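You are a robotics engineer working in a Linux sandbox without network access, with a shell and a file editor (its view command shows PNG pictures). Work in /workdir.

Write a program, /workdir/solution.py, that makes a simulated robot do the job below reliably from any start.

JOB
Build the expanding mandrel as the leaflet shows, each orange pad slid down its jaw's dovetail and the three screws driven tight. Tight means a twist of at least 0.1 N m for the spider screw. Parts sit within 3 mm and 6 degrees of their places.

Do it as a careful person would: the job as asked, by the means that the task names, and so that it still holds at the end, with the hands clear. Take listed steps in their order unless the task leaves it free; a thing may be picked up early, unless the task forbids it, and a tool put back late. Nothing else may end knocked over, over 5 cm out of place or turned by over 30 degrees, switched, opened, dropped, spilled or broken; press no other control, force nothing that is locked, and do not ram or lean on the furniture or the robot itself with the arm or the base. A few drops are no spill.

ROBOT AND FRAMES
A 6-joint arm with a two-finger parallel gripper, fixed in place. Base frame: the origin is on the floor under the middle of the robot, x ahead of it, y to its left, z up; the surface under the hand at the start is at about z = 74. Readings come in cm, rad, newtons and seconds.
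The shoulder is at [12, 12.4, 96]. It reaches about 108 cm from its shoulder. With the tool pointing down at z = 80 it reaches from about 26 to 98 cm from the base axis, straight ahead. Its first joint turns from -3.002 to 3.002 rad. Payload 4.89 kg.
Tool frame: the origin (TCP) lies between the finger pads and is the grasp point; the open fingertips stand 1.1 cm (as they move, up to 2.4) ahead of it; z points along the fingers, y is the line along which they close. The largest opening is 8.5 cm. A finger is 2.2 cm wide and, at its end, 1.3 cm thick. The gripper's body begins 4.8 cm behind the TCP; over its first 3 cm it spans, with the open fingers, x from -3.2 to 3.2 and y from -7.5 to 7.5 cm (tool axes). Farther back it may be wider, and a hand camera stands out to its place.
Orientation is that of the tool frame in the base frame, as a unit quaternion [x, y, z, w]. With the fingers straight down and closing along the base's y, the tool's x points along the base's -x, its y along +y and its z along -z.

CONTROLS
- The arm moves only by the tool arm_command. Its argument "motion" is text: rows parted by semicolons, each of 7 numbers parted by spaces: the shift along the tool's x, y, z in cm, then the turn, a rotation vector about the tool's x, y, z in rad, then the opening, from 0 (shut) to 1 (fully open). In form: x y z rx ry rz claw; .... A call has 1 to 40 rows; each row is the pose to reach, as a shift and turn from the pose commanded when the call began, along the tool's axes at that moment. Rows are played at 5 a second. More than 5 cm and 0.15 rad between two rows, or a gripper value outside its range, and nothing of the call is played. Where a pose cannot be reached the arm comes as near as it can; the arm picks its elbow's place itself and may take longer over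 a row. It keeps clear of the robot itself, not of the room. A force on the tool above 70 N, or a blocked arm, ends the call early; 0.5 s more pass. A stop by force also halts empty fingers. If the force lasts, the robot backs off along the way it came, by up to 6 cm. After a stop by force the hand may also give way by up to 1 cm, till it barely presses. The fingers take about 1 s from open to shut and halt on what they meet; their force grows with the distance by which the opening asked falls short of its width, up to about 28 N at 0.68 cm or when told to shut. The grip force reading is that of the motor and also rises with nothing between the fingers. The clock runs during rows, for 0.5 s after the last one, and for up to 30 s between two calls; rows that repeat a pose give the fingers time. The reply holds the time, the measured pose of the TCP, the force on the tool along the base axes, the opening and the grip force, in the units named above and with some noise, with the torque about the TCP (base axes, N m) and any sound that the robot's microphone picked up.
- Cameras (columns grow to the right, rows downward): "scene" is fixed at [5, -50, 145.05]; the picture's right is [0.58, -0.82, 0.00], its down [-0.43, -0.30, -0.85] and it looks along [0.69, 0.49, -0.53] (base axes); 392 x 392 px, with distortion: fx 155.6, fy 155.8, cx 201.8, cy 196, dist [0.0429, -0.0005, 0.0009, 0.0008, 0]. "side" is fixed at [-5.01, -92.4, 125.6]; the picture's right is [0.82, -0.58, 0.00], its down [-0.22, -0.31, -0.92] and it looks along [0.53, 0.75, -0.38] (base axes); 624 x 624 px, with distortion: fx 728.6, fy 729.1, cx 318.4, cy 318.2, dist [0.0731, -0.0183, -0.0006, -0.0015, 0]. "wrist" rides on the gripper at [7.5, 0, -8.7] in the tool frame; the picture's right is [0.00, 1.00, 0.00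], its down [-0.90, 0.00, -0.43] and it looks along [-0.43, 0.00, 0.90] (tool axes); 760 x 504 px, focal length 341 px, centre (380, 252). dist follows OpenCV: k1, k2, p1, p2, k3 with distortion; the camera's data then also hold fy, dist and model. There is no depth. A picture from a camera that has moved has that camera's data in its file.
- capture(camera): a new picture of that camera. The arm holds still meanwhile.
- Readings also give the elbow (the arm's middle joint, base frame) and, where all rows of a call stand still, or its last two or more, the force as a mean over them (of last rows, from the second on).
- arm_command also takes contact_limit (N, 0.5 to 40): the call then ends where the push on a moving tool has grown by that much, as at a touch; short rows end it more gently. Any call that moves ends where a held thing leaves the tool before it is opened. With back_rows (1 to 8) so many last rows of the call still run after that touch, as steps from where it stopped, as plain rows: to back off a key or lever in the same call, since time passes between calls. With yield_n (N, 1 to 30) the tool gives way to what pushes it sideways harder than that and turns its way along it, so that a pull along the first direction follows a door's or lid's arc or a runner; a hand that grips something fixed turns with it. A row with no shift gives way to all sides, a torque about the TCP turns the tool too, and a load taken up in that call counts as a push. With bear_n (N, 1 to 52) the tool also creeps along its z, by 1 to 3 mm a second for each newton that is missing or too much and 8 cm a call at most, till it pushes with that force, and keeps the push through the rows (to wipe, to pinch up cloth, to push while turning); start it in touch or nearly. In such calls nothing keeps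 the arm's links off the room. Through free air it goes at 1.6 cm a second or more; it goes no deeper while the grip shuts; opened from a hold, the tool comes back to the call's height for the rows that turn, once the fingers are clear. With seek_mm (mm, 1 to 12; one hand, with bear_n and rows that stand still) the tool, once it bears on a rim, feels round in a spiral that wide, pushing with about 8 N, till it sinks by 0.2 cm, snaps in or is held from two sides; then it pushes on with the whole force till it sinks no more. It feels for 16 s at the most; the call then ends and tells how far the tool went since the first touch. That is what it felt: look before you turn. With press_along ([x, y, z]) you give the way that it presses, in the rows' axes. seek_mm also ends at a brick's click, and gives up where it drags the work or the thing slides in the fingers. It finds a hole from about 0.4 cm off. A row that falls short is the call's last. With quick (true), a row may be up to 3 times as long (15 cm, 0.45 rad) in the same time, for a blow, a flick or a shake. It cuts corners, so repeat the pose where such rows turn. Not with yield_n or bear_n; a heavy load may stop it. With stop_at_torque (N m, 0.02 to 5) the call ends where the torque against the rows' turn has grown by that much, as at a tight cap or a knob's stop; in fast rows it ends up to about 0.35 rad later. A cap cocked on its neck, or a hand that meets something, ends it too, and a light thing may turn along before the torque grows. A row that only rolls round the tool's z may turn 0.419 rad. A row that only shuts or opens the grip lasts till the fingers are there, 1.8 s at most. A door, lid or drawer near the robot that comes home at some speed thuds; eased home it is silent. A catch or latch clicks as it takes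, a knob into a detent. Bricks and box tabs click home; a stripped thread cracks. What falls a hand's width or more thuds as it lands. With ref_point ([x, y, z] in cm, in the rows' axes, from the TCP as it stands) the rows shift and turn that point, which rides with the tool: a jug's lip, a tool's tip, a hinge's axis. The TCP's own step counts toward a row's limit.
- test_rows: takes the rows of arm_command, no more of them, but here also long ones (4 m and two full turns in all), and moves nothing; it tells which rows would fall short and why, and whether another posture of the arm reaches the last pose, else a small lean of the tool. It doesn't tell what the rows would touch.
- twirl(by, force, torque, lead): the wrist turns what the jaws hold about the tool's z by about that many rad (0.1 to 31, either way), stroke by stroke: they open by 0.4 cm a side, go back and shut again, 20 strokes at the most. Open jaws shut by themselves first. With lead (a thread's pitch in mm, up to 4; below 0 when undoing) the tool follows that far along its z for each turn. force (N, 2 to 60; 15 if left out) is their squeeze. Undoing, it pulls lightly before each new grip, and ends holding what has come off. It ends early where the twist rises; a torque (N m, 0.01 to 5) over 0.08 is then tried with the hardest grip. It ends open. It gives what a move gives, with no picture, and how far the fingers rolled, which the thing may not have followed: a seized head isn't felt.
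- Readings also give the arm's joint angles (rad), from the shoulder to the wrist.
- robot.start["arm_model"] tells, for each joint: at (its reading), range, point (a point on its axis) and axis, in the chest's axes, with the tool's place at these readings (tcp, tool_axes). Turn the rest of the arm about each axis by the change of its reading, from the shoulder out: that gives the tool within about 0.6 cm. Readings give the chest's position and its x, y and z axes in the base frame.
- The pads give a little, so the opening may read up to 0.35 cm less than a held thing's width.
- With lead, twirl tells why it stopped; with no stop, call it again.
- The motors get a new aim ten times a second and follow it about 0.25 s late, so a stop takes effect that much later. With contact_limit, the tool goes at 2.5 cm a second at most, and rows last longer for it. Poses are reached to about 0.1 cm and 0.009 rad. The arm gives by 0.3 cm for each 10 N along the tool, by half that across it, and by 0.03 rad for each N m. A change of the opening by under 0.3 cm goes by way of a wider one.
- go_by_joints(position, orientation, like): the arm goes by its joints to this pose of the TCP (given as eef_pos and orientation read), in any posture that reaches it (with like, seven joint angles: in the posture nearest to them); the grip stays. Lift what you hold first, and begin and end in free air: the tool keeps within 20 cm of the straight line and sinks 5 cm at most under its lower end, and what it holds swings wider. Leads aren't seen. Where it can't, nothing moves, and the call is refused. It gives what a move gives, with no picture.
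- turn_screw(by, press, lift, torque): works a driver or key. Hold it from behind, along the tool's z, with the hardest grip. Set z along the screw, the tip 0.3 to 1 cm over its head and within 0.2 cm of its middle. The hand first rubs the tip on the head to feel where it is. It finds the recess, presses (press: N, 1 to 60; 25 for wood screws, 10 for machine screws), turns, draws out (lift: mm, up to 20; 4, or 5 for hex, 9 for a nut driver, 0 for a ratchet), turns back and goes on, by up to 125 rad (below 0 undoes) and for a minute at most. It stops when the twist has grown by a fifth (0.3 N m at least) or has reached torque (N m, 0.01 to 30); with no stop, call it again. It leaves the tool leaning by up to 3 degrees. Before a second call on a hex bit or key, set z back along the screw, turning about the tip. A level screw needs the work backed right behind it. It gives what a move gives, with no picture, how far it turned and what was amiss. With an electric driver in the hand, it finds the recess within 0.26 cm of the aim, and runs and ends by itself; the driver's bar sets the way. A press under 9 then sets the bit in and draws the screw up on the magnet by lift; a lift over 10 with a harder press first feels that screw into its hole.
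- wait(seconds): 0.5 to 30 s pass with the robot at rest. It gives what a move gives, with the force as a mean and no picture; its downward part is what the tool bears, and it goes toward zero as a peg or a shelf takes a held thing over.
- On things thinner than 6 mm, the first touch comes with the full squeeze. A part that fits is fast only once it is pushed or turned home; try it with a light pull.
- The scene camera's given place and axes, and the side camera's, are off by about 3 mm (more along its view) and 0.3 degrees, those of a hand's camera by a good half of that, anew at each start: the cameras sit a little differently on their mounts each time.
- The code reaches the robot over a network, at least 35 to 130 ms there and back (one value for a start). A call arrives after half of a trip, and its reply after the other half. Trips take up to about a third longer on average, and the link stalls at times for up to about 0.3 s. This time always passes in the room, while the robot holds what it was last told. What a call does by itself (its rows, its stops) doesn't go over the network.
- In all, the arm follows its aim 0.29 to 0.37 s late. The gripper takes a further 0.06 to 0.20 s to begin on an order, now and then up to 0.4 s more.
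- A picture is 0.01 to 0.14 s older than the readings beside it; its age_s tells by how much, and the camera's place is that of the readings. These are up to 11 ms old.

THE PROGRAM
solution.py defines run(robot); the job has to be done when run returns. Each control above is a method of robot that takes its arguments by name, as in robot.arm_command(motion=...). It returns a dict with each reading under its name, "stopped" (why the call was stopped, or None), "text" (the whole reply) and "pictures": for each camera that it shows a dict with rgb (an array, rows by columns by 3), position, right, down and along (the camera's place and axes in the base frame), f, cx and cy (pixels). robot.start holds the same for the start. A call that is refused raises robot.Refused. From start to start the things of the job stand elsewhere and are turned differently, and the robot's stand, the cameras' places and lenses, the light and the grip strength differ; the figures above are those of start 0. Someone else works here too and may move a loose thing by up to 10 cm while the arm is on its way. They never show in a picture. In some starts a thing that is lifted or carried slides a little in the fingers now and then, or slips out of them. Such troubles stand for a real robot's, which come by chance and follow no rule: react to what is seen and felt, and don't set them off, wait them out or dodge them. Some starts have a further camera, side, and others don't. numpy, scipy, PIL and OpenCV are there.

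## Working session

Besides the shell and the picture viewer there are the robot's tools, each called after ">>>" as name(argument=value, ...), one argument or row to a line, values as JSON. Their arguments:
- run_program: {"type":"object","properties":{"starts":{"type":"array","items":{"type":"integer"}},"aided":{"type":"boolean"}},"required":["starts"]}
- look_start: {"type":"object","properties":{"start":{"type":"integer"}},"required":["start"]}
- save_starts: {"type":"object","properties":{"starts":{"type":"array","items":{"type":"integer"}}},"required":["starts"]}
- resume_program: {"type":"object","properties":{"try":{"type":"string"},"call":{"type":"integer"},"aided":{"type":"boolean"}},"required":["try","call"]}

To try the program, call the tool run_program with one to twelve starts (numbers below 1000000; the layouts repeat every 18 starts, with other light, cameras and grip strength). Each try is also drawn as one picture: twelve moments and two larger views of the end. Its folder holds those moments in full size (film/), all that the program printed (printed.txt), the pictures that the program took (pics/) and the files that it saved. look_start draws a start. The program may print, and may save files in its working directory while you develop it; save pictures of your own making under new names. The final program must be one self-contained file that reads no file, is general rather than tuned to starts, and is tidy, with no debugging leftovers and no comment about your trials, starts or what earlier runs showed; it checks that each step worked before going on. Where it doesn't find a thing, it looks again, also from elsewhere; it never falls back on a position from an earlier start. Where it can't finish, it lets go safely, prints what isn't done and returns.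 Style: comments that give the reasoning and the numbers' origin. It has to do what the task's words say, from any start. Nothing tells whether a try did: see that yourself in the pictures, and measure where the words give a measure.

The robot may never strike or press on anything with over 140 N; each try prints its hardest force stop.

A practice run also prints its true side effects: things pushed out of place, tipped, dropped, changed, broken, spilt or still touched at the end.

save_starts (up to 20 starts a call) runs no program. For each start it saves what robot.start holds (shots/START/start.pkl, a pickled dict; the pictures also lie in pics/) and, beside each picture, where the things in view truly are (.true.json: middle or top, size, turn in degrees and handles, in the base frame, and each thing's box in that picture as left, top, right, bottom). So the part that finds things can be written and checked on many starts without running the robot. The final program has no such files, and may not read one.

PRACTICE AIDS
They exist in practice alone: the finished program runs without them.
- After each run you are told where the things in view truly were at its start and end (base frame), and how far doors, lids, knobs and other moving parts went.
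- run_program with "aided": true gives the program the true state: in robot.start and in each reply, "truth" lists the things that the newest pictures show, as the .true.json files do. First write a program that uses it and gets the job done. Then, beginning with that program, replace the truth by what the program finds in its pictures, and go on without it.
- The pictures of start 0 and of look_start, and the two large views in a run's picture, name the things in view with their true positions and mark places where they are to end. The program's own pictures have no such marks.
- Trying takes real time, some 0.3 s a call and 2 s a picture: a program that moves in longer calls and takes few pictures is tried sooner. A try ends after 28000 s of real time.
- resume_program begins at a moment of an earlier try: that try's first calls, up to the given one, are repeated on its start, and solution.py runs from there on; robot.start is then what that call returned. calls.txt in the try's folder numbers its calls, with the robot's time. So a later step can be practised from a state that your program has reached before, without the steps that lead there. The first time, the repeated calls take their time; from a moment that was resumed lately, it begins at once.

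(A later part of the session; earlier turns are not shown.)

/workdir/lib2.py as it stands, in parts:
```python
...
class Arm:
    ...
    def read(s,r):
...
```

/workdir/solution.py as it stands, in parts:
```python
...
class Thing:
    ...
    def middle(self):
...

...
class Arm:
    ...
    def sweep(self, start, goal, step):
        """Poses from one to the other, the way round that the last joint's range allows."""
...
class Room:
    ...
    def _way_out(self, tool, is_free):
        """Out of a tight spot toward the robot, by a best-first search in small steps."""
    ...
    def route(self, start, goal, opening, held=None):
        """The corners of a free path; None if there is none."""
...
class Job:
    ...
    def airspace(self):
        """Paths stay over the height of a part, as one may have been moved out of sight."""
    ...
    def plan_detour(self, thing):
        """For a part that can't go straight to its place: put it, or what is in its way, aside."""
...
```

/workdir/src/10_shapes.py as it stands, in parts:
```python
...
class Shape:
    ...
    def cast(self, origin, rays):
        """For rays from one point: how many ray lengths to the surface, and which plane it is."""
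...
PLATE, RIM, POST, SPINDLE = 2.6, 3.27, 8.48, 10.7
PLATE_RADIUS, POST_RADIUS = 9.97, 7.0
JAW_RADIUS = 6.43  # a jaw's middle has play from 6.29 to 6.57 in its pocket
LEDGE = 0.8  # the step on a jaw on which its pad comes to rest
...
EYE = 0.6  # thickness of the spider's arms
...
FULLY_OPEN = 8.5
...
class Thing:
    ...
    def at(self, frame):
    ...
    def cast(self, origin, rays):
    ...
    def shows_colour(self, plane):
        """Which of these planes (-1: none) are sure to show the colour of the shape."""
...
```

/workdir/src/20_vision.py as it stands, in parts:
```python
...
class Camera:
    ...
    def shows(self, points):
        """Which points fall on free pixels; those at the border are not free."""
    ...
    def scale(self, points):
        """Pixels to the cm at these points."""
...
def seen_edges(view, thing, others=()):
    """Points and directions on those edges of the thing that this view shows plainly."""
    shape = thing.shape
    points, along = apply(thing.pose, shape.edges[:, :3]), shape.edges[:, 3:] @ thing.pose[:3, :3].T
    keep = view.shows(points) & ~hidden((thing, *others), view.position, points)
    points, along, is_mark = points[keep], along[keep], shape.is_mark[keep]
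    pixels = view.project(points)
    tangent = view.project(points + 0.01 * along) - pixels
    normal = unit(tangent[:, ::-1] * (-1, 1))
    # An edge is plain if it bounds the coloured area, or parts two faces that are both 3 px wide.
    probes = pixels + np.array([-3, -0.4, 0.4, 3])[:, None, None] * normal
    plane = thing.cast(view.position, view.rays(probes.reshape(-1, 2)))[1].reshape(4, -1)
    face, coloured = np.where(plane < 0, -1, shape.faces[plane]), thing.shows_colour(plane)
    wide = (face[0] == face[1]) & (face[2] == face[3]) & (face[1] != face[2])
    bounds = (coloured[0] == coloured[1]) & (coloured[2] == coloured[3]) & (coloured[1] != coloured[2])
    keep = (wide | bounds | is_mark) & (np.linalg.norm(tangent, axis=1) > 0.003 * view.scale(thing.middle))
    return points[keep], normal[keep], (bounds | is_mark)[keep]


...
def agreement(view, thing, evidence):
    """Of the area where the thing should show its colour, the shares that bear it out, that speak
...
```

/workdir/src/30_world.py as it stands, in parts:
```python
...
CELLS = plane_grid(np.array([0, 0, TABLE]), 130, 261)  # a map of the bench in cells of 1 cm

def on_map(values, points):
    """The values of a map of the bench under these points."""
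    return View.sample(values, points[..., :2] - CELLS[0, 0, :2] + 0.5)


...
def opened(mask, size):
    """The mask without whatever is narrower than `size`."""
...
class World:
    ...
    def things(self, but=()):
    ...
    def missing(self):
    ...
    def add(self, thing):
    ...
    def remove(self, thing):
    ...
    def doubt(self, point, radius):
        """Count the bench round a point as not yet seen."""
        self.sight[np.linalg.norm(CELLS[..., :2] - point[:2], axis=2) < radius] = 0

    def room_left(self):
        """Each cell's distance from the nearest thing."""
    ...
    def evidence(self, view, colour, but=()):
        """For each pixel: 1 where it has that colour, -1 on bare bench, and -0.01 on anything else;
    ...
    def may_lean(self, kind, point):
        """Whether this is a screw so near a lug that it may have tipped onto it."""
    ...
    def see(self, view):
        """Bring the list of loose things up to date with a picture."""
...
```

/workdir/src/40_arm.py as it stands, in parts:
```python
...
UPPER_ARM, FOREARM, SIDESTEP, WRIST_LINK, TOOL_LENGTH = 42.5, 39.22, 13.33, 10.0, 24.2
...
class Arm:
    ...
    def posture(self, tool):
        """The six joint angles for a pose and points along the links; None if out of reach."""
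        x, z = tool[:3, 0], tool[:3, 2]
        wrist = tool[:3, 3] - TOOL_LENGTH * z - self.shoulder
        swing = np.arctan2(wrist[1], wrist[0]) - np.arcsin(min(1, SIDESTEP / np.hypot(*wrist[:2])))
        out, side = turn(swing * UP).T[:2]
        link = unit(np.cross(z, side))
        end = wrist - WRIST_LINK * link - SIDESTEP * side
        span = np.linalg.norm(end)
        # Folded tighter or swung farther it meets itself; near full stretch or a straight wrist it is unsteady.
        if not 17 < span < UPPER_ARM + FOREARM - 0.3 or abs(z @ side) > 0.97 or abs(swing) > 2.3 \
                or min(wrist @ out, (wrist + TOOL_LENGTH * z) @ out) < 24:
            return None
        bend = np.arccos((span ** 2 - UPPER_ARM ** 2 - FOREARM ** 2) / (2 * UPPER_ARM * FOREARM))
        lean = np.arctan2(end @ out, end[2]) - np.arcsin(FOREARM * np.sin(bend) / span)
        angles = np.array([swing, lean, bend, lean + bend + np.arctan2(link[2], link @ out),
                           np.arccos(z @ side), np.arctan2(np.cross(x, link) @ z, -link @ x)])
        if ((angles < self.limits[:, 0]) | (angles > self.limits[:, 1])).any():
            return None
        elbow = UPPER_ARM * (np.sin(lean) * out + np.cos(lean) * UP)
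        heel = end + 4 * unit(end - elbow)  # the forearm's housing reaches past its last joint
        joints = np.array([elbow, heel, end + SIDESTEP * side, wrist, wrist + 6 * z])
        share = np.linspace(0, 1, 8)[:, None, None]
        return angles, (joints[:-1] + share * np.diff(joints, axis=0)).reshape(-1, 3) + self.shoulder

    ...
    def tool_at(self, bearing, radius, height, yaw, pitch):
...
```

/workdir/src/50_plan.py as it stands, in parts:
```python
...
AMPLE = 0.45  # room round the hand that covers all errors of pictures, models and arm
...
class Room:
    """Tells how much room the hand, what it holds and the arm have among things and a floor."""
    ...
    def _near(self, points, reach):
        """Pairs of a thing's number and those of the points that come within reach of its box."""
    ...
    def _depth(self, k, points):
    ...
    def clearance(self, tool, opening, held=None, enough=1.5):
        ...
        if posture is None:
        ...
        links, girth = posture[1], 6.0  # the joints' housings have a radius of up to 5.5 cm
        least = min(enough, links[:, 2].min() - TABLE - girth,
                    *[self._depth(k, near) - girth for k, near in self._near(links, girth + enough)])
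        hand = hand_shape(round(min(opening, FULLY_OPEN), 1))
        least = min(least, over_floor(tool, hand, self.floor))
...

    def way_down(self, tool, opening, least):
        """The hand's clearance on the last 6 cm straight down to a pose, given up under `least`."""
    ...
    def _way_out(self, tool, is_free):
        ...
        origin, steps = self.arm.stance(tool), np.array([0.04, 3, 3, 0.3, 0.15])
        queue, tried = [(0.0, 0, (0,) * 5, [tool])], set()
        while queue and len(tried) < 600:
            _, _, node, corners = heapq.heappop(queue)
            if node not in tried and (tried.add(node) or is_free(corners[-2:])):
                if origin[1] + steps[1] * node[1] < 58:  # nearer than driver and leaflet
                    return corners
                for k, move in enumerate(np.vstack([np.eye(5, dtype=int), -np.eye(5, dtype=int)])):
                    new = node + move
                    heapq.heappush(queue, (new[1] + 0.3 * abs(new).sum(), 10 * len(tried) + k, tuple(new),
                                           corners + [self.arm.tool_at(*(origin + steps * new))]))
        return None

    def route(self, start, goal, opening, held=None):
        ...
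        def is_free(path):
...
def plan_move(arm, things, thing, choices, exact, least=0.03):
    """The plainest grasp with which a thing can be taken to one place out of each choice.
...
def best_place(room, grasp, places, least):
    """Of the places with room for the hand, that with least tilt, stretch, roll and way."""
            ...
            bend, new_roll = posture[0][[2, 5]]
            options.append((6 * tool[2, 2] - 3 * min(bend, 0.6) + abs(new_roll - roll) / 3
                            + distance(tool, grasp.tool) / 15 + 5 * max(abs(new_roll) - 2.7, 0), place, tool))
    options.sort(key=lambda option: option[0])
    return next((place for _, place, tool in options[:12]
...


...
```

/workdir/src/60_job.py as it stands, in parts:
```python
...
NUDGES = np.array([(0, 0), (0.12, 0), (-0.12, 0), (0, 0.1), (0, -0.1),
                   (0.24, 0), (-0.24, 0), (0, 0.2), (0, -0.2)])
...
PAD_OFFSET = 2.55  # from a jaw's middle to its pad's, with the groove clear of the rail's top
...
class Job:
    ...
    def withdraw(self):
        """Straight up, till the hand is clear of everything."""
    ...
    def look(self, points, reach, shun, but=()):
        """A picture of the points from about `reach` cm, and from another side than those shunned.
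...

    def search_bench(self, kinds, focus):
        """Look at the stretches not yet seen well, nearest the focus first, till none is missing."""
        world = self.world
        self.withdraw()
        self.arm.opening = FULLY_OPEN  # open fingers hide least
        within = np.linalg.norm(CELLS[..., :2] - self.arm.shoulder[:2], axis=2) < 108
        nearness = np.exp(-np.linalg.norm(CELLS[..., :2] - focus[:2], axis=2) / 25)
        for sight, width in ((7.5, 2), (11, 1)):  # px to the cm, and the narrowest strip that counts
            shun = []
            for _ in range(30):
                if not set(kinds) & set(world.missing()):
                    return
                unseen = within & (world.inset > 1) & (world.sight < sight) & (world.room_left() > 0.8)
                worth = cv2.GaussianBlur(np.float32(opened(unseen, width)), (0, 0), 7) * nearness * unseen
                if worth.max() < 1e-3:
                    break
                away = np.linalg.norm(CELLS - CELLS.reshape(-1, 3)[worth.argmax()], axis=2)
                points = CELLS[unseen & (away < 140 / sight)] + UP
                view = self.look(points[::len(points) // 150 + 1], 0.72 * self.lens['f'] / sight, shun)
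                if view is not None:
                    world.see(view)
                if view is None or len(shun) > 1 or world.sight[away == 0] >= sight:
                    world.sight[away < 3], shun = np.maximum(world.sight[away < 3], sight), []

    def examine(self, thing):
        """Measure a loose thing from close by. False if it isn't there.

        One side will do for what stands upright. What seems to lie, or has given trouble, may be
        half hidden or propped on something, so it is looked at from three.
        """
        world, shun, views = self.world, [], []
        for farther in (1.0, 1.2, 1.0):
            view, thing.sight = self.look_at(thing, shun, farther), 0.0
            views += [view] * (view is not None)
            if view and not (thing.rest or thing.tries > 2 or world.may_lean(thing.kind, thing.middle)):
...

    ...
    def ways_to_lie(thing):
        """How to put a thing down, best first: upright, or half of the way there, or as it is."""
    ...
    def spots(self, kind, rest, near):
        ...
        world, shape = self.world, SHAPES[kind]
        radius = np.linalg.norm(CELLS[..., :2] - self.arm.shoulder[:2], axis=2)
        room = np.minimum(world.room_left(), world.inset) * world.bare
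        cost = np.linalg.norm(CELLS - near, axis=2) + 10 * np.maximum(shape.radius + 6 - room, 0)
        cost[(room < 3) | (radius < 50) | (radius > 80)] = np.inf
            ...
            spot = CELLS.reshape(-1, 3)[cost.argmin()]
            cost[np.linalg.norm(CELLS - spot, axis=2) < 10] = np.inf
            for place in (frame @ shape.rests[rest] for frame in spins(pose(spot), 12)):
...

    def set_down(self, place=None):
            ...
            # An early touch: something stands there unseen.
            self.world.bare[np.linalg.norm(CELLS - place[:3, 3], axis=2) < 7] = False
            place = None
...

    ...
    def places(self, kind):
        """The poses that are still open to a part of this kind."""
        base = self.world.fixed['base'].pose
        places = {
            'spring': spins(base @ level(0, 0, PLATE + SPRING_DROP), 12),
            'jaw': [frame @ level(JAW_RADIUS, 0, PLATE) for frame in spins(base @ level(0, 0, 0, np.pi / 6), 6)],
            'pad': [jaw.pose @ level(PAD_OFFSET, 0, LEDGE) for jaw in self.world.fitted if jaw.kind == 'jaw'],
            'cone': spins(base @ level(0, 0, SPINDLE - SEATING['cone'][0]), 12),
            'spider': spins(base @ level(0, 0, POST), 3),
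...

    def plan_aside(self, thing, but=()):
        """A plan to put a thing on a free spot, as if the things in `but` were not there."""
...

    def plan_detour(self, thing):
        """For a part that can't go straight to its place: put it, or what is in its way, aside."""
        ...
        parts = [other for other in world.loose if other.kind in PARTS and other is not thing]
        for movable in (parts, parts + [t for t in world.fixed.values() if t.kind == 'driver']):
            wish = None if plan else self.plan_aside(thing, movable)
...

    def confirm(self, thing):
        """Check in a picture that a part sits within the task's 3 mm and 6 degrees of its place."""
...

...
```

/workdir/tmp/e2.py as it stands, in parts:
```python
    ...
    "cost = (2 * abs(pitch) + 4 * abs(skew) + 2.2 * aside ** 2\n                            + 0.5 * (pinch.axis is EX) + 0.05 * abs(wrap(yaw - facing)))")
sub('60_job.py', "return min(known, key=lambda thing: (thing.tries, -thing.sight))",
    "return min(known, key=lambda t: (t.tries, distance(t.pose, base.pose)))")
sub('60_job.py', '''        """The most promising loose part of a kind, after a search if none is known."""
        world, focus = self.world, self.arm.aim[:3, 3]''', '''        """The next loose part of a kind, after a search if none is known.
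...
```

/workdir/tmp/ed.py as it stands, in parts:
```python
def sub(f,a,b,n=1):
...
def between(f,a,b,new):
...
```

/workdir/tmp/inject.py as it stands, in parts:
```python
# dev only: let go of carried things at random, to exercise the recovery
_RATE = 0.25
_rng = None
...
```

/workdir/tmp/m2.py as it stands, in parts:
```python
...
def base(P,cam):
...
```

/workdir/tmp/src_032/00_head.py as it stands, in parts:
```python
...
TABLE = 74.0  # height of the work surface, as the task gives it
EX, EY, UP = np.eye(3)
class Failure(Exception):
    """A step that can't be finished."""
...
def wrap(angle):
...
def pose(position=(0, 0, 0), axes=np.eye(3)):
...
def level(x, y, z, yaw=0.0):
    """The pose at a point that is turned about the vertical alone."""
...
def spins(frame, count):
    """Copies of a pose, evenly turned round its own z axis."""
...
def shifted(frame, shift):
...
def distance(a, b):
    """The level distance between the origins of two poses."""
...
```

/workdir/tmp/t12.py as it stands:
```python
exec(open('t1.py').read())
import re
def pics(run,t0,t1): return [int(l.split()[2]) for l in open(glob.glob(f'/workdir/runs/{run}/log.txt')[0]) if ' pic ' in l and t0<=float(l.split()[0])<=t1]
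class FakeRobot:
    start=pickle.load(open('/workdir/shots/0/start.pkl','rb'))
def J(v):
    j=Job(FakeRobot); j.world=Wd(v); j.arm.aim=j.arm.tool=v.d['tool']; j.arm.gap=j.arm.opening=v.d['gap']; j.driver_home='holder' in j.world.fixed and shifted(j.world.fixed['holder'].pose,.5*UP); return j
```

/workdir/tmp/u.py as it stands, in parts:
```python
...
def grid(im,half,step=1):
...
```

```bash
cd /workdir; awk 'length>100{print FILENAME":"FNR": "$0}' src/[0-8]*.py | sed 's/src\///; s/:  */: /2' | cut -c1-175; python3 -m pyflakes --version 2>/dev/null; python3 -m pycodestyle --version 2>/dev/null
```

```text
10_shapes.py:104:         reach = -(self.planes[:, :3] @ origin + self.planes[:, 3]).astype(np.float32)[:, None] / rate
20_vision.py:57:     """Lightness, warmth (red against blue) and greenness. As logs, they only shift with the light."""
20_vision.py:101:             'table': plain & (abs(warm) < 0.1) & (abs(green) < 0.05) & (abs(self.light + 0.1) < 0.6),
20_vision.py:143:     bounds = (coloured[0] == coloured[1]) & (coloured[2] == coloured[3]) & (coloured[1] != coloured[2])
20_vision.py:144:     keep = (wide | bounds | is_mark) & (np.linalg.norm(tangent, axis=1) > 0.003 * view.scale(thing.middle))
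20_vision.py:238:     plane = thing.cast(view.position, grid.reshape(-1, 3) - view.position)[1].reshape(grid.shape[:2])
30_world.py:215:                                   for view in views if view.shows(lug).all()] or [0]) for lug in lugs)
40_arm.py:37:         # Folded tighter or swung farther it meets itself; near full stretch or a straight wrist it is unsteady.
40_arm.py:51:         return angles, (joints[:-1] + share * np.diff(joints, axis=0)).reshape(-1, 3) + self.shoulder
40_arm.py:67:         change[3] += 2 * np.pi * np.round((change[0] - rolls[1] + rolls[0] - change[3]) / (2 * np.pi))
50_plan.py:38:     """All ways to take hold of a thing, the plainest first: pitched by `lean`, square on, wide open."""
50_plan.py:70:     """The hand's room over a floor; the fingertips are meant to come down to it, so they get more."""
50_plan.py:101:                     *[self._depth(k, near) - girth for k, near in self._near(links, girth + enough)])
50_plan.py:181:                     heapq.heappush(queue, (new[1] + 0.3 * abs(new).sum(), 10 * len(tried) + k, tuple(new),
50_plan.py:216:     # To tip a thing over, the hand leans half of the way at either end; a screw is too flat for that.
50_plan.py:217:     tips = thing.kind != 'screw' and any(abs(p[2, 2] - thing.pose[2, 2]) > 0.5 for p in choices[0][:1])
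50_plan.py:242:                             + distance(tool, grasp.tool) / 15 + 5 * max(abs(new_roll) - 2.7, 0), place, tool))
60_job.py:18: SCREW_SET, BIT_HOME = POST - 0.18, POST + EYE + 0.02  # a started screw's tip; the bit in a tight one
60_job.py:87:         for veer, pitch, farther in product(np.arange(-5, 7) * np.pi / 6, (0, 0.35, 0.7), (1, 1.3, 1.7)):
60_job.py:120:         """Pictures from high over the bench at a bearing, out to its left end and back to its right.
60_job.py:151:             raise Failure(f'the {next(n for n in finders if n not in world.fixed)} is not to be seen')
60_job.py:178:         """Look at the stretches not yet seen well, nearest the focus first, till none is missing."""
60_job.py:184:         for sight, width in ((7.5, 2), (11, 1)): # px to the cm, and the narrowest strip that counts
60_job.py:189:                 unseen = within & (world.inset > 1) & (world.sight < sight) & (world.room_left() > 0.8)
60_job.py:190:                 worth = cv2.GaussianBlur(np.float32(opened(unseen, width)), (0, 0), 7) * nearness * unseen
60_job.py:195:                 view = self.look(points[::len(points) // 150 + 1], 0.72 * self.lens['f'] / sight, shun)
60_job.py:211:             if view and not (thing.rest or thing.tries > 2 or world.may_lean(thing.kind, thing.middle)):
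60_job.py:237:                 return min(known, key=lambda t: (t.tries + 0.5 * bool(t.rest), distance(t.pose, base.pose)))
60_job.py:263:         if thing and np.linalg.norm((thing.middle - base.middle)[:2]) < PLATE_RADIUS + 2 and not any(
60_job.py:297:         self.held = grasp._replace(width=arm.gap, held=grasp.held.at(shifted(grasp.held.pose, short)))
60_job.py:341:         for count, nudge in enumerate(NUDGES * (2.5 if held.kind == 'driver' else 1)): # its tip is 18 cm from the grip
60_job.py:374:         return dict.fromkeys([0, 3, 4, 1, 2, thing.rest] if thing.pose[2, 2] < -0.7 else [0, thing.rest])
60_job.py:400:                     place = best_place(Room(arm, self.world.things()), self.held._replace(tool=arm.aim),
60_job.py:421:             'jaw': [frame @ level(JAW_RADIUS, 0, PLATE) for frame in spins(base @ level(0, 0, 0, np.pi / 6), 6)],
60_job.py:422:             'pad': [jaw.pose @ level(PAD_OFFSET, 0, LEDGE) for jaw in self.world.fitted if jaw.kind == 'jaw'],
60_job.py:435:         plans = (plan_move(self.arm, things, thing, [self.spots(thing.kind, rest, thing.middle)] + drawn,
60_job.py:446:                 room = Room(self.arm, [other], 0).way_down(wish.grasp.tool, wish.grasp.opening, AMPLE)
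60_job.py:480:         """A part is not in its place after all: it may lie on the base, or on the bench round it."""
60_job.py:491:             off = (thing.middle - seated.middle) * (1, 1, kind != 'pad')  # a pad may stick on its rail
60_job.py:492:             if np.linalg.norm(off) < 0.4 and np.hypot(*thing.pose[2, :2]) * thing.shape.radius < 0.3:
60_job.py:586:         if view is None or agreement(view, driver, world.evidence(view, 'yellow', [driver]))[0] < 0.3:
60_job.py:692:     print('Not done: ' + ', '.join(left) if left else 'The mandrel is built and its screws are tight.')
```

```bash
cd /workdir/tmp; cat > e15.py <<'EOF'
from ed import *
S,V,W,A,P,J='10_shapes.py','20_vision.py','30_world.py','40_arm.py','50_plan.py','60_job.py'
sub(S,'''        reach = -(self.planes[:, :3] @ origin + self.planes[:, 3]).astype(np.float32)[:, None] / rate
''','''        reach = -np.float32(self.planes[:, :3] @ origin + self.planes[:, 3])[:, None] / rate
''')
sub(V,'''    """Lightness, warmth (red against blue) and greenness. As logs, they only shift with the light."""
    red, green, blue = np.log(cv2.GaussianBlur(np.float32(rgb), (0, 0), 0.8) + 4).transpose(2, 0, 1)
''','''    """Lightness, warmth (red against blue) and greenness; as logs, the light only shifts them."""
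    red, green, blue = cv2.split(np.log(cv2.GaussianBlur(np.float32(rgb), (0, 0), 0.8) + 4))
''')
sub(V,'''            'table': plain & (abs(warm) < 0.1) & (abs(green) < 0.05) & (abs(self.light + 0.1) < 0.6),
''','''            'table': (plain & (abs(warm) < 0.1) & (abs(green) < 0.05)
                      & (abs(self.light + 0.1) < 0.6)),
''')
between(V,'    face, coloured = np.where','    return points[keep], normal','''    wide, bounds = ((side[0] == side[1]) & (side[2] == side[3]) & (side[1] != side[2]) for side in (
        np.where(plane < 0, -1, shape.faces[plane]), thing.shows_colour(plane)))
    side_on = np.linalg.norm(tangent, axis=1) > 0.003 * view.scale(thing.middle)
    keep = (wide | bounds | is_mark) & side_on
''')
sub(V,'''    plane = thing.cast(view.position, grid.reshape(-1, 3) - view.position)[1].reshape(grid.shape[:2])
''','''    rays = grid.reshape(-1, 3) - view.position
    plane = thing.cast(view.position, rays)[1].reshape(grid.shape[:2])
''')
sub(W,'''                                  for view in views if view.shows(lug).all()] or [0]) for lug in lugs)
''','''                                  for view in views if view.shows(lug).all()] or [0])
                       for lug in lugs)
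''')
sub(A,'''        # Folded tighter or swung farther it meets itself; near full stretch or a straight wrist it is unsteady.
        if not 17 < span < UPPER_ARM + FOREARM - 0.3 or abs(z @ side) > 0.97 or abs(swing) > 2.3 \\
                or min(wrist @ out, (wrist + TOOL_LENGTH * z) @ out) < 24:
            return None
''','''        nearest = min(wrist @ out, (wrist + TOOL_LENGTH * z) @ out)
        if span < 17 or nearest < 24 or abs(swing) > 2.3:  # the arm would meet itself
            return None
        if span > UPPER_ARM + FOREARM - 0.3 or abs(z @ side) > 0.97:  # elbow or wrist are straight
            return None
''')
sub(A,'''        joints = np.array([elbow, heel, end + SIDESTEP * side, wrist, wrist + 6 * z])
''','''        joints = self.shoulder + [elbow, heel, end + SIDESTEP * side, wrist, wrist + 6 * z]
''')
sub(A,'''.reshape(-1, 3) + self.shoulder
''','''.reshape(-1, 3)
''')
sub(A,'''        change[3] += 2 * np.pi * np.round((change[0] - rolls[1] + rolls[0] - change[3]) / (2 * np.pi))
''','''        needed = change[0] - rolls[1] + rolls[0]
        change[3] = needed + wrap(change[3] - needed)
''')
sub(P,'''    """All ways to take hold of a thing, the plainest first: pitched by `lean`, square on, wide open."""
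''','''    """All ways to take hold of a thing; first those pitched by `lean`, square on and wide open."""
''')
sub(P,'''    """The hand's room over a floor; the fingertips are meant to come down to it, so they get more."""
''','''    """The hand's room over a floor; the fingertips get more, as they are meant to reach it."""
''')
sub(P,'''        least = min(enough, links[:, 2].min() - TABLE - girth,
                    *[self._depth(k, near) - girth for k, near in self._near(links, girth + enough)])
''','''        depths = [self._depth(k, near) for k, near in self._near(links, girth + enough)]
        least = min(enough, min([links[:, 2].min() - TABLE] + depths) - girth)
''')
sub(P,'''        queue, tried = [(0.0, 0, (0,) * 5, [tool])], set()
        while queue and len(tried) < 600:
            _, _, node, corners = heapq.heappop(queue)
            if node not in tried and (tried.add(node) or is_free(corners[-2:])):
                if origin[1] + steps[1] * node[1] < 58:  # nearer than driver and leaflet
                    return corners
                for k, move in enumerate(np.vstack([np.eye(5, dtype=int), -np.eye(5, dtype=int)])):
                    new = node + move
                    heapq.heappush(queue, (new[1] + 0.3 * abs(new).sum(), 10 * len(tried) + k, tuple(new),
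                                           corners + [self.arm.tool_at(*(origin + steps * new))]))
        return None
''','''        moves = np.vstack([np.eye(5, dtype=int), -np.eye(5, dtype=int)])
        queue, tried = [(0.0, 0, (0,) * 5, [tool])], set()
        while queue and len(tried) < 600:
            _, _, node, corners = heapq.heappop(queue)
            if node in tried:
                continue
            tried.add(node)
            if is_free(corners[-2:]):
                if origin[1] + steps[1] * node[1] < 58:  # from here on the arm has ample reach
                    return corners
                for order, new in enumerate(node + moves, len(moves) * len(tried)):
                    path = corners + [self.arm.tool_at(*(origin + steps * new))]
                    heapq.heappush(queue, (new[1] + 0.3 * abs(new).sum(), order, tuple(new), path))
        return None
''')
sub(P,'''    # To tip a thing over, the hand leans half of the way at either end; a screw is too flat for that.
    tips = thing.kind != 'screw' and any(abs(p[2, 2] - thing.pose[2, 2]) > 0.5 for p in choices[0][:1])
''','''    # To tip a thing over, the hand leans half of the way at either end; a screw is too low for it.
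    tips = thing.kind != 'screw' and any(
        abs(place[2, 2] - thing.pose[2, 2]) > 0.5 for place in choices[0][:1])
''')
sub(P,'''            options.append((6 * tool[2, 2] - 3 * min(bend, 0.6) + abs(new_roll - roll) / 3
                            + distance(tool, grasp.tool) / 15 + 5 * max(abs(new_roll) - 2.7, 0), place, tool))
''','''            cost = (6 * tool[2, 2] - 3 * min(bend, 0.6) + abs(new_roll - roll) / 3
                    + 5 * max(abs(new_roll) - 2.7, 0) + distance(tool, grasp.tool) / 15)
            options.append((cost, place, tool))
''')
sub(J,'''SCREW_SET, BIT_HOME = POST - 0.18, POST + EYE + 0.02  # a started screw's tip; the bit in a tight one
''','''SCREW_SET = POST - 0.18  # height of the tip of a screw that is set into its hole
BIT_HOME = POST + EYE + 0.02  # height of the bit's tip in a screw that is tight
''')
sub(J,'''        for veer, pitch, farther in product(np.arange(-5, 7) * np.pi / 6, (0, 0.35, 0.7), (1, 1.3, 1.7)):
''','''        veers = np.arange(-5, 7) * np.pi / 6
        for veer, pitch, farther in product(veers, (0, 0.35, 0.7), (1, 1.3, 1.7)):
''')
sub(J,'''        """Pictures from high over the bench at a bearing, out to its left end and back to its right.
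''','''        """Pictures from high over the bench: from a bearing to its left end, then to its right.
''')
sub(J,'''            raise Failure(f'the {next(n for n in finders if n not in world.fixed)} is not to be seen')
''','''            unseen = next(name for name in finders if name not in world.fixed)
            raise Failure(f'the {unseen} is not to be seen')
''')
between(J,'    def search_bench','    def examine','''    def search_bench(self, kinds, focus):
        """Look at stretches not yet seen well, nearest the focus first, till nothing is missing."""
        world = self.world
        self.withdraw()
        self.arm.opening = FULLY_OPEN  # open fingers hide least
        within = cell_distances(self.arm.shoulder) < 108  # the arm's reach
        nearness = np.exp(-cell_distances(focus) / 25)
        # Two passes, each with its px to the cm and the narrowest strip of cells that counts.
        for sight, width in ((7.5, 2), (11, 1)):
            shun = []
            for _ in range(30):
                if not set(kinds) & set(world.missing()):
                    return
                is_open = within & (world.inset > 1) & (world.room_left() > 0.8)
                unseen = is_open & (world.sight < sight)
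                worth = cv2.GaussianBlur(np.float32(opened(unseen, width)), (0, 0), 7)
                worth = worth * nearness * unseen
                if worth.max() < 1e-3:
                    break
                away = cell_distances(CELLS.reshape(-1, 3)[worth.argmax()])
                points = CELLS[unseen & (away < 140 / sight)] + UP
                reach = 0.72 * self.lens['f'] / sight
                view = self.look(points[::len(points) // 150 + 1], reach, shun)
                if view is not None:
                    world.see(view)
                if view is None or len(shun) > 1 or world.sight[away == 0] >= sight:
                    world.sight[away < 3], shun = np.maximum(world.sight[away < 3], sight), []

''')
sub(W,'''def on_map(values, points):
''','''def cell_distances(point):
    """Each cell's level distance from a point."""
    return np.linalg.norm(CELLS[..., :2] - point[:2], axis=2)


def on_map(values, points):
''')
sub(W,'''np.linalg.norm(CELLS[..., :2] - point[:2], axis=2) < radius''','''cell_distances(point) < radius''')
sub(J,'''        radius = np.linalg.norm(CELLS[..., :2] - self.arm.shoulder[:2], axis=2)
''','''        radius = cell_distances(self.arm.shoulder)
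''')
sub(J,'np.linalg.norm(CELLS - near, axis=2)','cell_distances(near)')
sub(J,'np.linalg.norm(CELLS - spot, axis=2)','cell_distances(spot)')
sub(J,'np.linalg.norm(CELLS - place[:3, 3], axis=2)','cell_distances(place[:3, 3])')
sub(J,'''        world, shun, views = self.world, [], []
        for farther in (1.0, 1.2, 1.0):
''','''        world, shun, views = self.world, [], []
        is_plain = thing.tries < 3 and not world.may_lean(thing.kind, thing.middle)
        for farther in (1.0, 1.2, 1.0):
''')
sub(J,'''            if view and not (thing.rest or thing.tries > 2 or world.may_lean(thing.kind, thing.middle)):
''','''            if view and is_plain and not thing.rest:
''')
sub(J,'''                return min(known, key=lambda t: (t.tries + 0.5 * bool(t.rest), distance(t.pose, base.pose)))
''','''                return min(known, key=lambda thing: (
                    thing.tries, thing.rest > 0, distance(thing.pose, base.pose)))
''')
sub(J,'''        if thing and np.linalg.norm((thing.middle - base.middle)[:2]) < PLATE_RADIUS + 2 and not any(
''','''        if thing and distance(pose(thing.middle), base.pose) < PLATE_RADIUS + 2 and not any(
''')
sub(J,'''        self.held = grasp._replace(width=arm.gap, held=grasp.held.at(shifted(grasp.held.pose, short)))
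''','''        held = grasp.held.at(shifted(grasp.held.pose, short))
        self.held = grasp._replace(width=arm.gap, held=held)
''')
sub(J,'''        for count, nudge in enumerate(NUDGES * (2.5 if held.kind == 'driver' else 1)):  # its tip is 18 cm from the grip
''','''        # The driver's tip is 18 cm from the grip, so its place is known less well.
        for count, nudge in enumerate(NUDGES * (2.5 if held.kind == 'driver' else 1)):
''')
sub(J,'''        return dict.fromkeys([0, 3, 4, 1, 2, thing.rest] if thing.pose[2, 2] < -0.7 else [0, thing.rest])
''','''        halfway = [k for k in (3, 4, 1, 2) if thing.pose[2, 2] < -0.7 and k < len(thing.shape.rests)]
        return dict.fromkeys([0, *halfway, thing.rest])
'''.replace("        halfway = [k for k in (3, 4, 1, 2) if thing.pose[2, 2] < -0.7 and k < len(thing.shape.rests)]\n        return dict.fromkeys([0, *halfway, thing.rest])\n",
"""        is_upside_down = thing.pose[2, 2] < -0.7
        halfway = [k for k in (3, 4, 1, 2) if is_upside_down and k < len(thing.shape.rests)]
        return dict.fromkeys([0, *halfway, thing.rest])
"""))
sub(J,'''                    place = best_place(Room(arm, self.world.things()), self.held._replace(tool=arm.aim),
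                                       self.spots(held.kind, rest, arm.aim[:3, 3]), AMPLE)
''','''                    room, grasp = Room(arm, self.world.things()), self.held._replace(tool=arm.aim)
                    spots = self.spots(held.kind, rest, arm.aim[:3, 3])
                    place = best_place(room, grasp, spots, AMPLE)
''')
sub(J,'''        base = self.world.fixed['base'].pose
        places = {
''','''        base = self.world.fixed['base'].pose
        pockets = spins(base @ level(0, 0, 0, np.pi / 6), 6)  # they lie to either side of the posts
        jaws = [thing.pose for thing in self.world.fitted if thing.kind == 'jaw']
        places = {
''')
between(J,"            'jaw': [frame @ level(JAW_RADIUS","            'cone': spins",'''            'jaw': [pocket @ level(JAW_RADIUS, 0, PLATE) for pocket in pockets],
            'pad': [jaw @ level(PAD_OFFSET, 0, LEDGE) for jaw in jaws],
''')
between(J,"        plans = (plan_move(self.arm, things","    def plan_detour",'''        for rest in self.ways_to_lie(thing):
            choices = [self.spots(thing.kind, rest, thing.middle)] + drawn
            plan = plan_move(self.arm, things, thing, choices, in_block, AMPLE)
            if plan is not None:
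                return plan
        return None

''')
between(J,"        for movable in (parts,","    def confirm",'''        driver = [other for other in world.fixed.values() if other.kind == 'driver']
        for movable in (parts, parts + driver):
            wish = None if plan else self.plan_aside(thing, movable)
            for other in movable if wish else ():
                tool, opening = wish.grasp.tool, wish.grasp.opening
                is_in_way = Room(self.arm, [other], 0).way_down(tool, opening, AMPLE) < AMPLE
                if is_in_way and not plan and (other in driver or self.examine(other)):
                    plan = self.plan_aside(other)
        return plan

''')
sub(J,'''        """A part is not in its place after all: it may lie on the base, or on the bench round it."""
''','''        """A part is not in its place after all: it may lie on the base or on the bench nearby."""
''')
sub(J,'''            off = (thing.middle - seated.middle) * (1, 1, kind != 'pad')  # a pad may stick on its rail
            if np.linalg.norm(off) < 0.4 and np.hypot(*thing.pose[2, :2]) * thing.shape.radius < 0.3:
''','''            off = (thing.middle - seated.middle) * (1, 1, kind != 'pad')  # a pad may stick halfway
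            slant = np.hypot(*thing.pose[2, :2]) * thing.shape.radius
            if np.linalg.norm(off) < 0.4 and slant < 0.3:
''')
sub(J,'''        if view is None or agreement(view, driver, world.evidence(view, 'yellow', [driver]))[0] < 0.3:
            world.remove(driver)
''','''        share = agreement(view, driver, world.evidence(view, 'yellow', [driver]))[0] if view else 0
        if share < 0.3:
            world.remove(driver)
''')
sub(J,'''    print('Not done: ' + ', '.join(left) if left else 'The mandrel is built and its screws are tight.')
''','''    print('Not done: ' + ', '.join(left) if left else 'The mandrel is built, its screws tight.')
''')
EOF
cp -r ../src src_e14; python3 e15.py && cd /workdir && ./build.sh dev && awk 'length>100{print FILENAME":"FNR": "$0}' src/[0-8]*.py | cut -c1-175; cat tmp/t7.py | head -50
```

```text
2302 solution.py
# kinematic dry run of the planner on stored worlds
exec(open('t1.py').read())
class R: start=pickle.load(open('/workdir/shots/0/start.pkl','rb'))
for N in map(int,sys.argv[1:]):
    j=Job(R); w=j.world; fx,lo,w.bare,w.inset=pickle.load(open(f'world{N}.pkl','rb'))
    w.fixed={k:Thing(k,p) for k,p in fx}; w.loose=[Thing(k,p,r) for k,p,r in lo]; o=[]; t0=time.time()
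    def route(plan,place):
        g=plan.grasp; A=j.airspace(); h=A.hover(g.tool,g.opening); home=j.arm.tool_at(j.arm.stance(w.fixed['base'].pose)[0],60,100,3,0)
        r1=A.route(home,h,g.opening); w.remove(plan.thing); A=j.airspace(); r2=A.route(A.hover(g.tool,g.width,g.held),A.hover(place@inverse(g.held.pose),g.width,g.held),g.width,g.held)
        return ('' if r1 else 'NOR1')+('' if r2 else 'NOR2')
    for kind in PARTS:
        for t in [t for t in w.loose if t.kind==kind][:PARTS[kind]]:
            t1=time.time(); p=plan_move(j.arm,w.things(),t,[j.places(kind)],True); tag=''
            if p is None:
                p=plan_move(j.arm,w.things(),t,[j.spots(kind,t.middle)],False)
                if p is None: o.append(f'{kind}{t.pose[:2,3].round()}r{t.rest}:NONE({time.time()-t1:.0f}s)'); w.loose.remove(t); continue
                tag='via(c%.1f p%.1f)'%(p.grasp.cost,tool_angles(p.grasp.tool)[1])+route(p,p.places[0]); t=Thing(kind,p.places[0]); w.loose.append(t); p=plan_move(j.arm,w.things(),t,[j.places(kind)],True)
                if p is None: o.append(f'{kind}:{tag} NONE2'); w.loose.remove(t); continue
            tag+=route(p,p.places[0]); w.fitted.append(Thing(kind,p.places[0]))
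            if tag or p.grasp.cost>0: o.append(f'{kind}:{tag}c{p.grasp.cost:.1f}p{tool_angles(p.grasp.tool)[1]:.1f}/{tool_angles(p.places[0]@inverse(p.grasp.held.pose))[1]:.1f}')
    d=w.fixed['driver']; sc=[f@level(7,0,BIT_HOME) for f in spins(w.fixed['base'].pose,3)]
    p=plan_move(j.arm,w.things(),d,[spins(s,12) for s in sc]+[[shifted(d.pose,3*UP)]],True)
    print(N,'%.0fs'%(time.time()-t0),*o,'driver',p and ('%.1f'%tool_angles(p.grasp.tool)[1],route(p,p.places[0])),flush=True)
```

```bash
cd /workdir/tmp; cat > t65.py <<'EOF'
exec(open('t12.py').read())
for run,n in (('033_start142',16),('033_start158',20)):
    v=P(run,n); j=J(v); w=j.world; w.loose=[]; w.see(v); print([(t.kind,t.middle.round(1).tolist()) for t in w.loose])
    a=j.arm.tool_at(0.3,60,100,2.5,0); b=j.arm.tool_at(-.4,70,90,-2.5,0.3); print(len(j.arm.sweep(a,b,4.3)), j.airspace().route(a,b,8.5) is not None, j.airspace()._way_out(b,lambda p:True) is not None, len(j.places('jaw')), len(j.spots('jaw',0,b[:3,3])))
    t=[t for t in w.loose if t.kind=='jaw'][0]; print(j.plan_detour(t).grasp.cost, list(j.ways_to_lie(t)))
EOF
OMP_NUM_THREADS=1 timeout 500 python3 t65.py; cd ..; grep -l -E 'Refused|Traceback' runs/03[0-3]*/log.txt; cat tmp/inject.py | sed 's/^_RATE = 0.25/_RATE = 0.25; _LIMIT = 2700/' >> solution.py; python3 - <<'EOF'
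import ast
s=open('/workdir/solution.py').read(); t=ast.parse(s)
# names that are used but never bound anywhere
import builtins
bound=set(dir(builtins))
for n in ast.walk(t):
    if isinstance(n,(ast.FunctionDef,ast.ClassDef)): bound.add(n.name)
    elif isinstance(n,ast.Name) and not isinstance(n.ctx,ast.Load): bound.add(n.id)
    elif isinstance(n,ast.arg): bound.add(n.arg)
    elif isinstance(n,ast.alias): bound.add((n.asname or n.name).split('.')[0])
    elif isinstance(n,ast.ExceptHandler) and n.name: bound.add(n.name)
print({n.id for n in ast.walk(t) if isinstance(n,ast.Name) and n.id not in bound})
EOF
```

```text
[('cone', [68.0, 43.0, 76.0]), ('strip', [79.0, 23.1, 74.5]), ('jaw', [80.2, 12.7, 76.1]), ('jaw', [78.3, -2.5, 76.1]), ('jaw', [66.2, -0.9, 76.1]), ('screw', [84.7, -6.8, 74.9]), ('screw', [61.8, 2.5, 74.9]), ('screw', [51.9, 16.9, 74.9]), ('pad', [55.4, 44.4, 75.7]), ('pad', [68.9, 31.7, 75.7]), ('pad', [62.3, 27.6, 75.7]), ('pad', [52.9, 9.8, 75.7]), ('pad', [56.1, 34.2, 75.7]), ('spider', [41.7, 48.3, 74.9])]
12 True True 6 36
0.013986342162952426 [0]
[('strip', [32.4, 86.1, 74.5]), ('jaw', [44.0, 77.8, 76.1]), ('jaw', [47.0, 72.2, 76.1])]
12 True True 5 36
0.09352488574758883 [0]
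runs/030_start39/log.txt
runs/031_start37/log.txt
runs/031_start39/log.txt
runs/031_start51/log.txt
runs/031_start74/log.txt
runs/033_start138/log.txt
set()
```

```bash
cd /workdir; for r in 030_start39 031_start37 031_start39 031_start51 031_start74 033_start138; do tail -n 2 runs/$r/printed.txt | head -1 | cut -c1-120; done; cp -r src tmp/src_034
```

```text
RuntimeError: dev time limit
AttributeError: 'NoneType' object has no attribute 'shows'
ValueError: matmul: Input operand 0 does not have enough dimensions (has 0, gufunc core with signature (n?,k),(k,m?)->(n
ValueError: matmul: Input operand 0 does not have enough dimensions (has 0, gufunc core with signature (n?,k),(k,m?)->(n
<run_path>.Failure: a jaw is not to be found
RuntimeError: dev time limit
```

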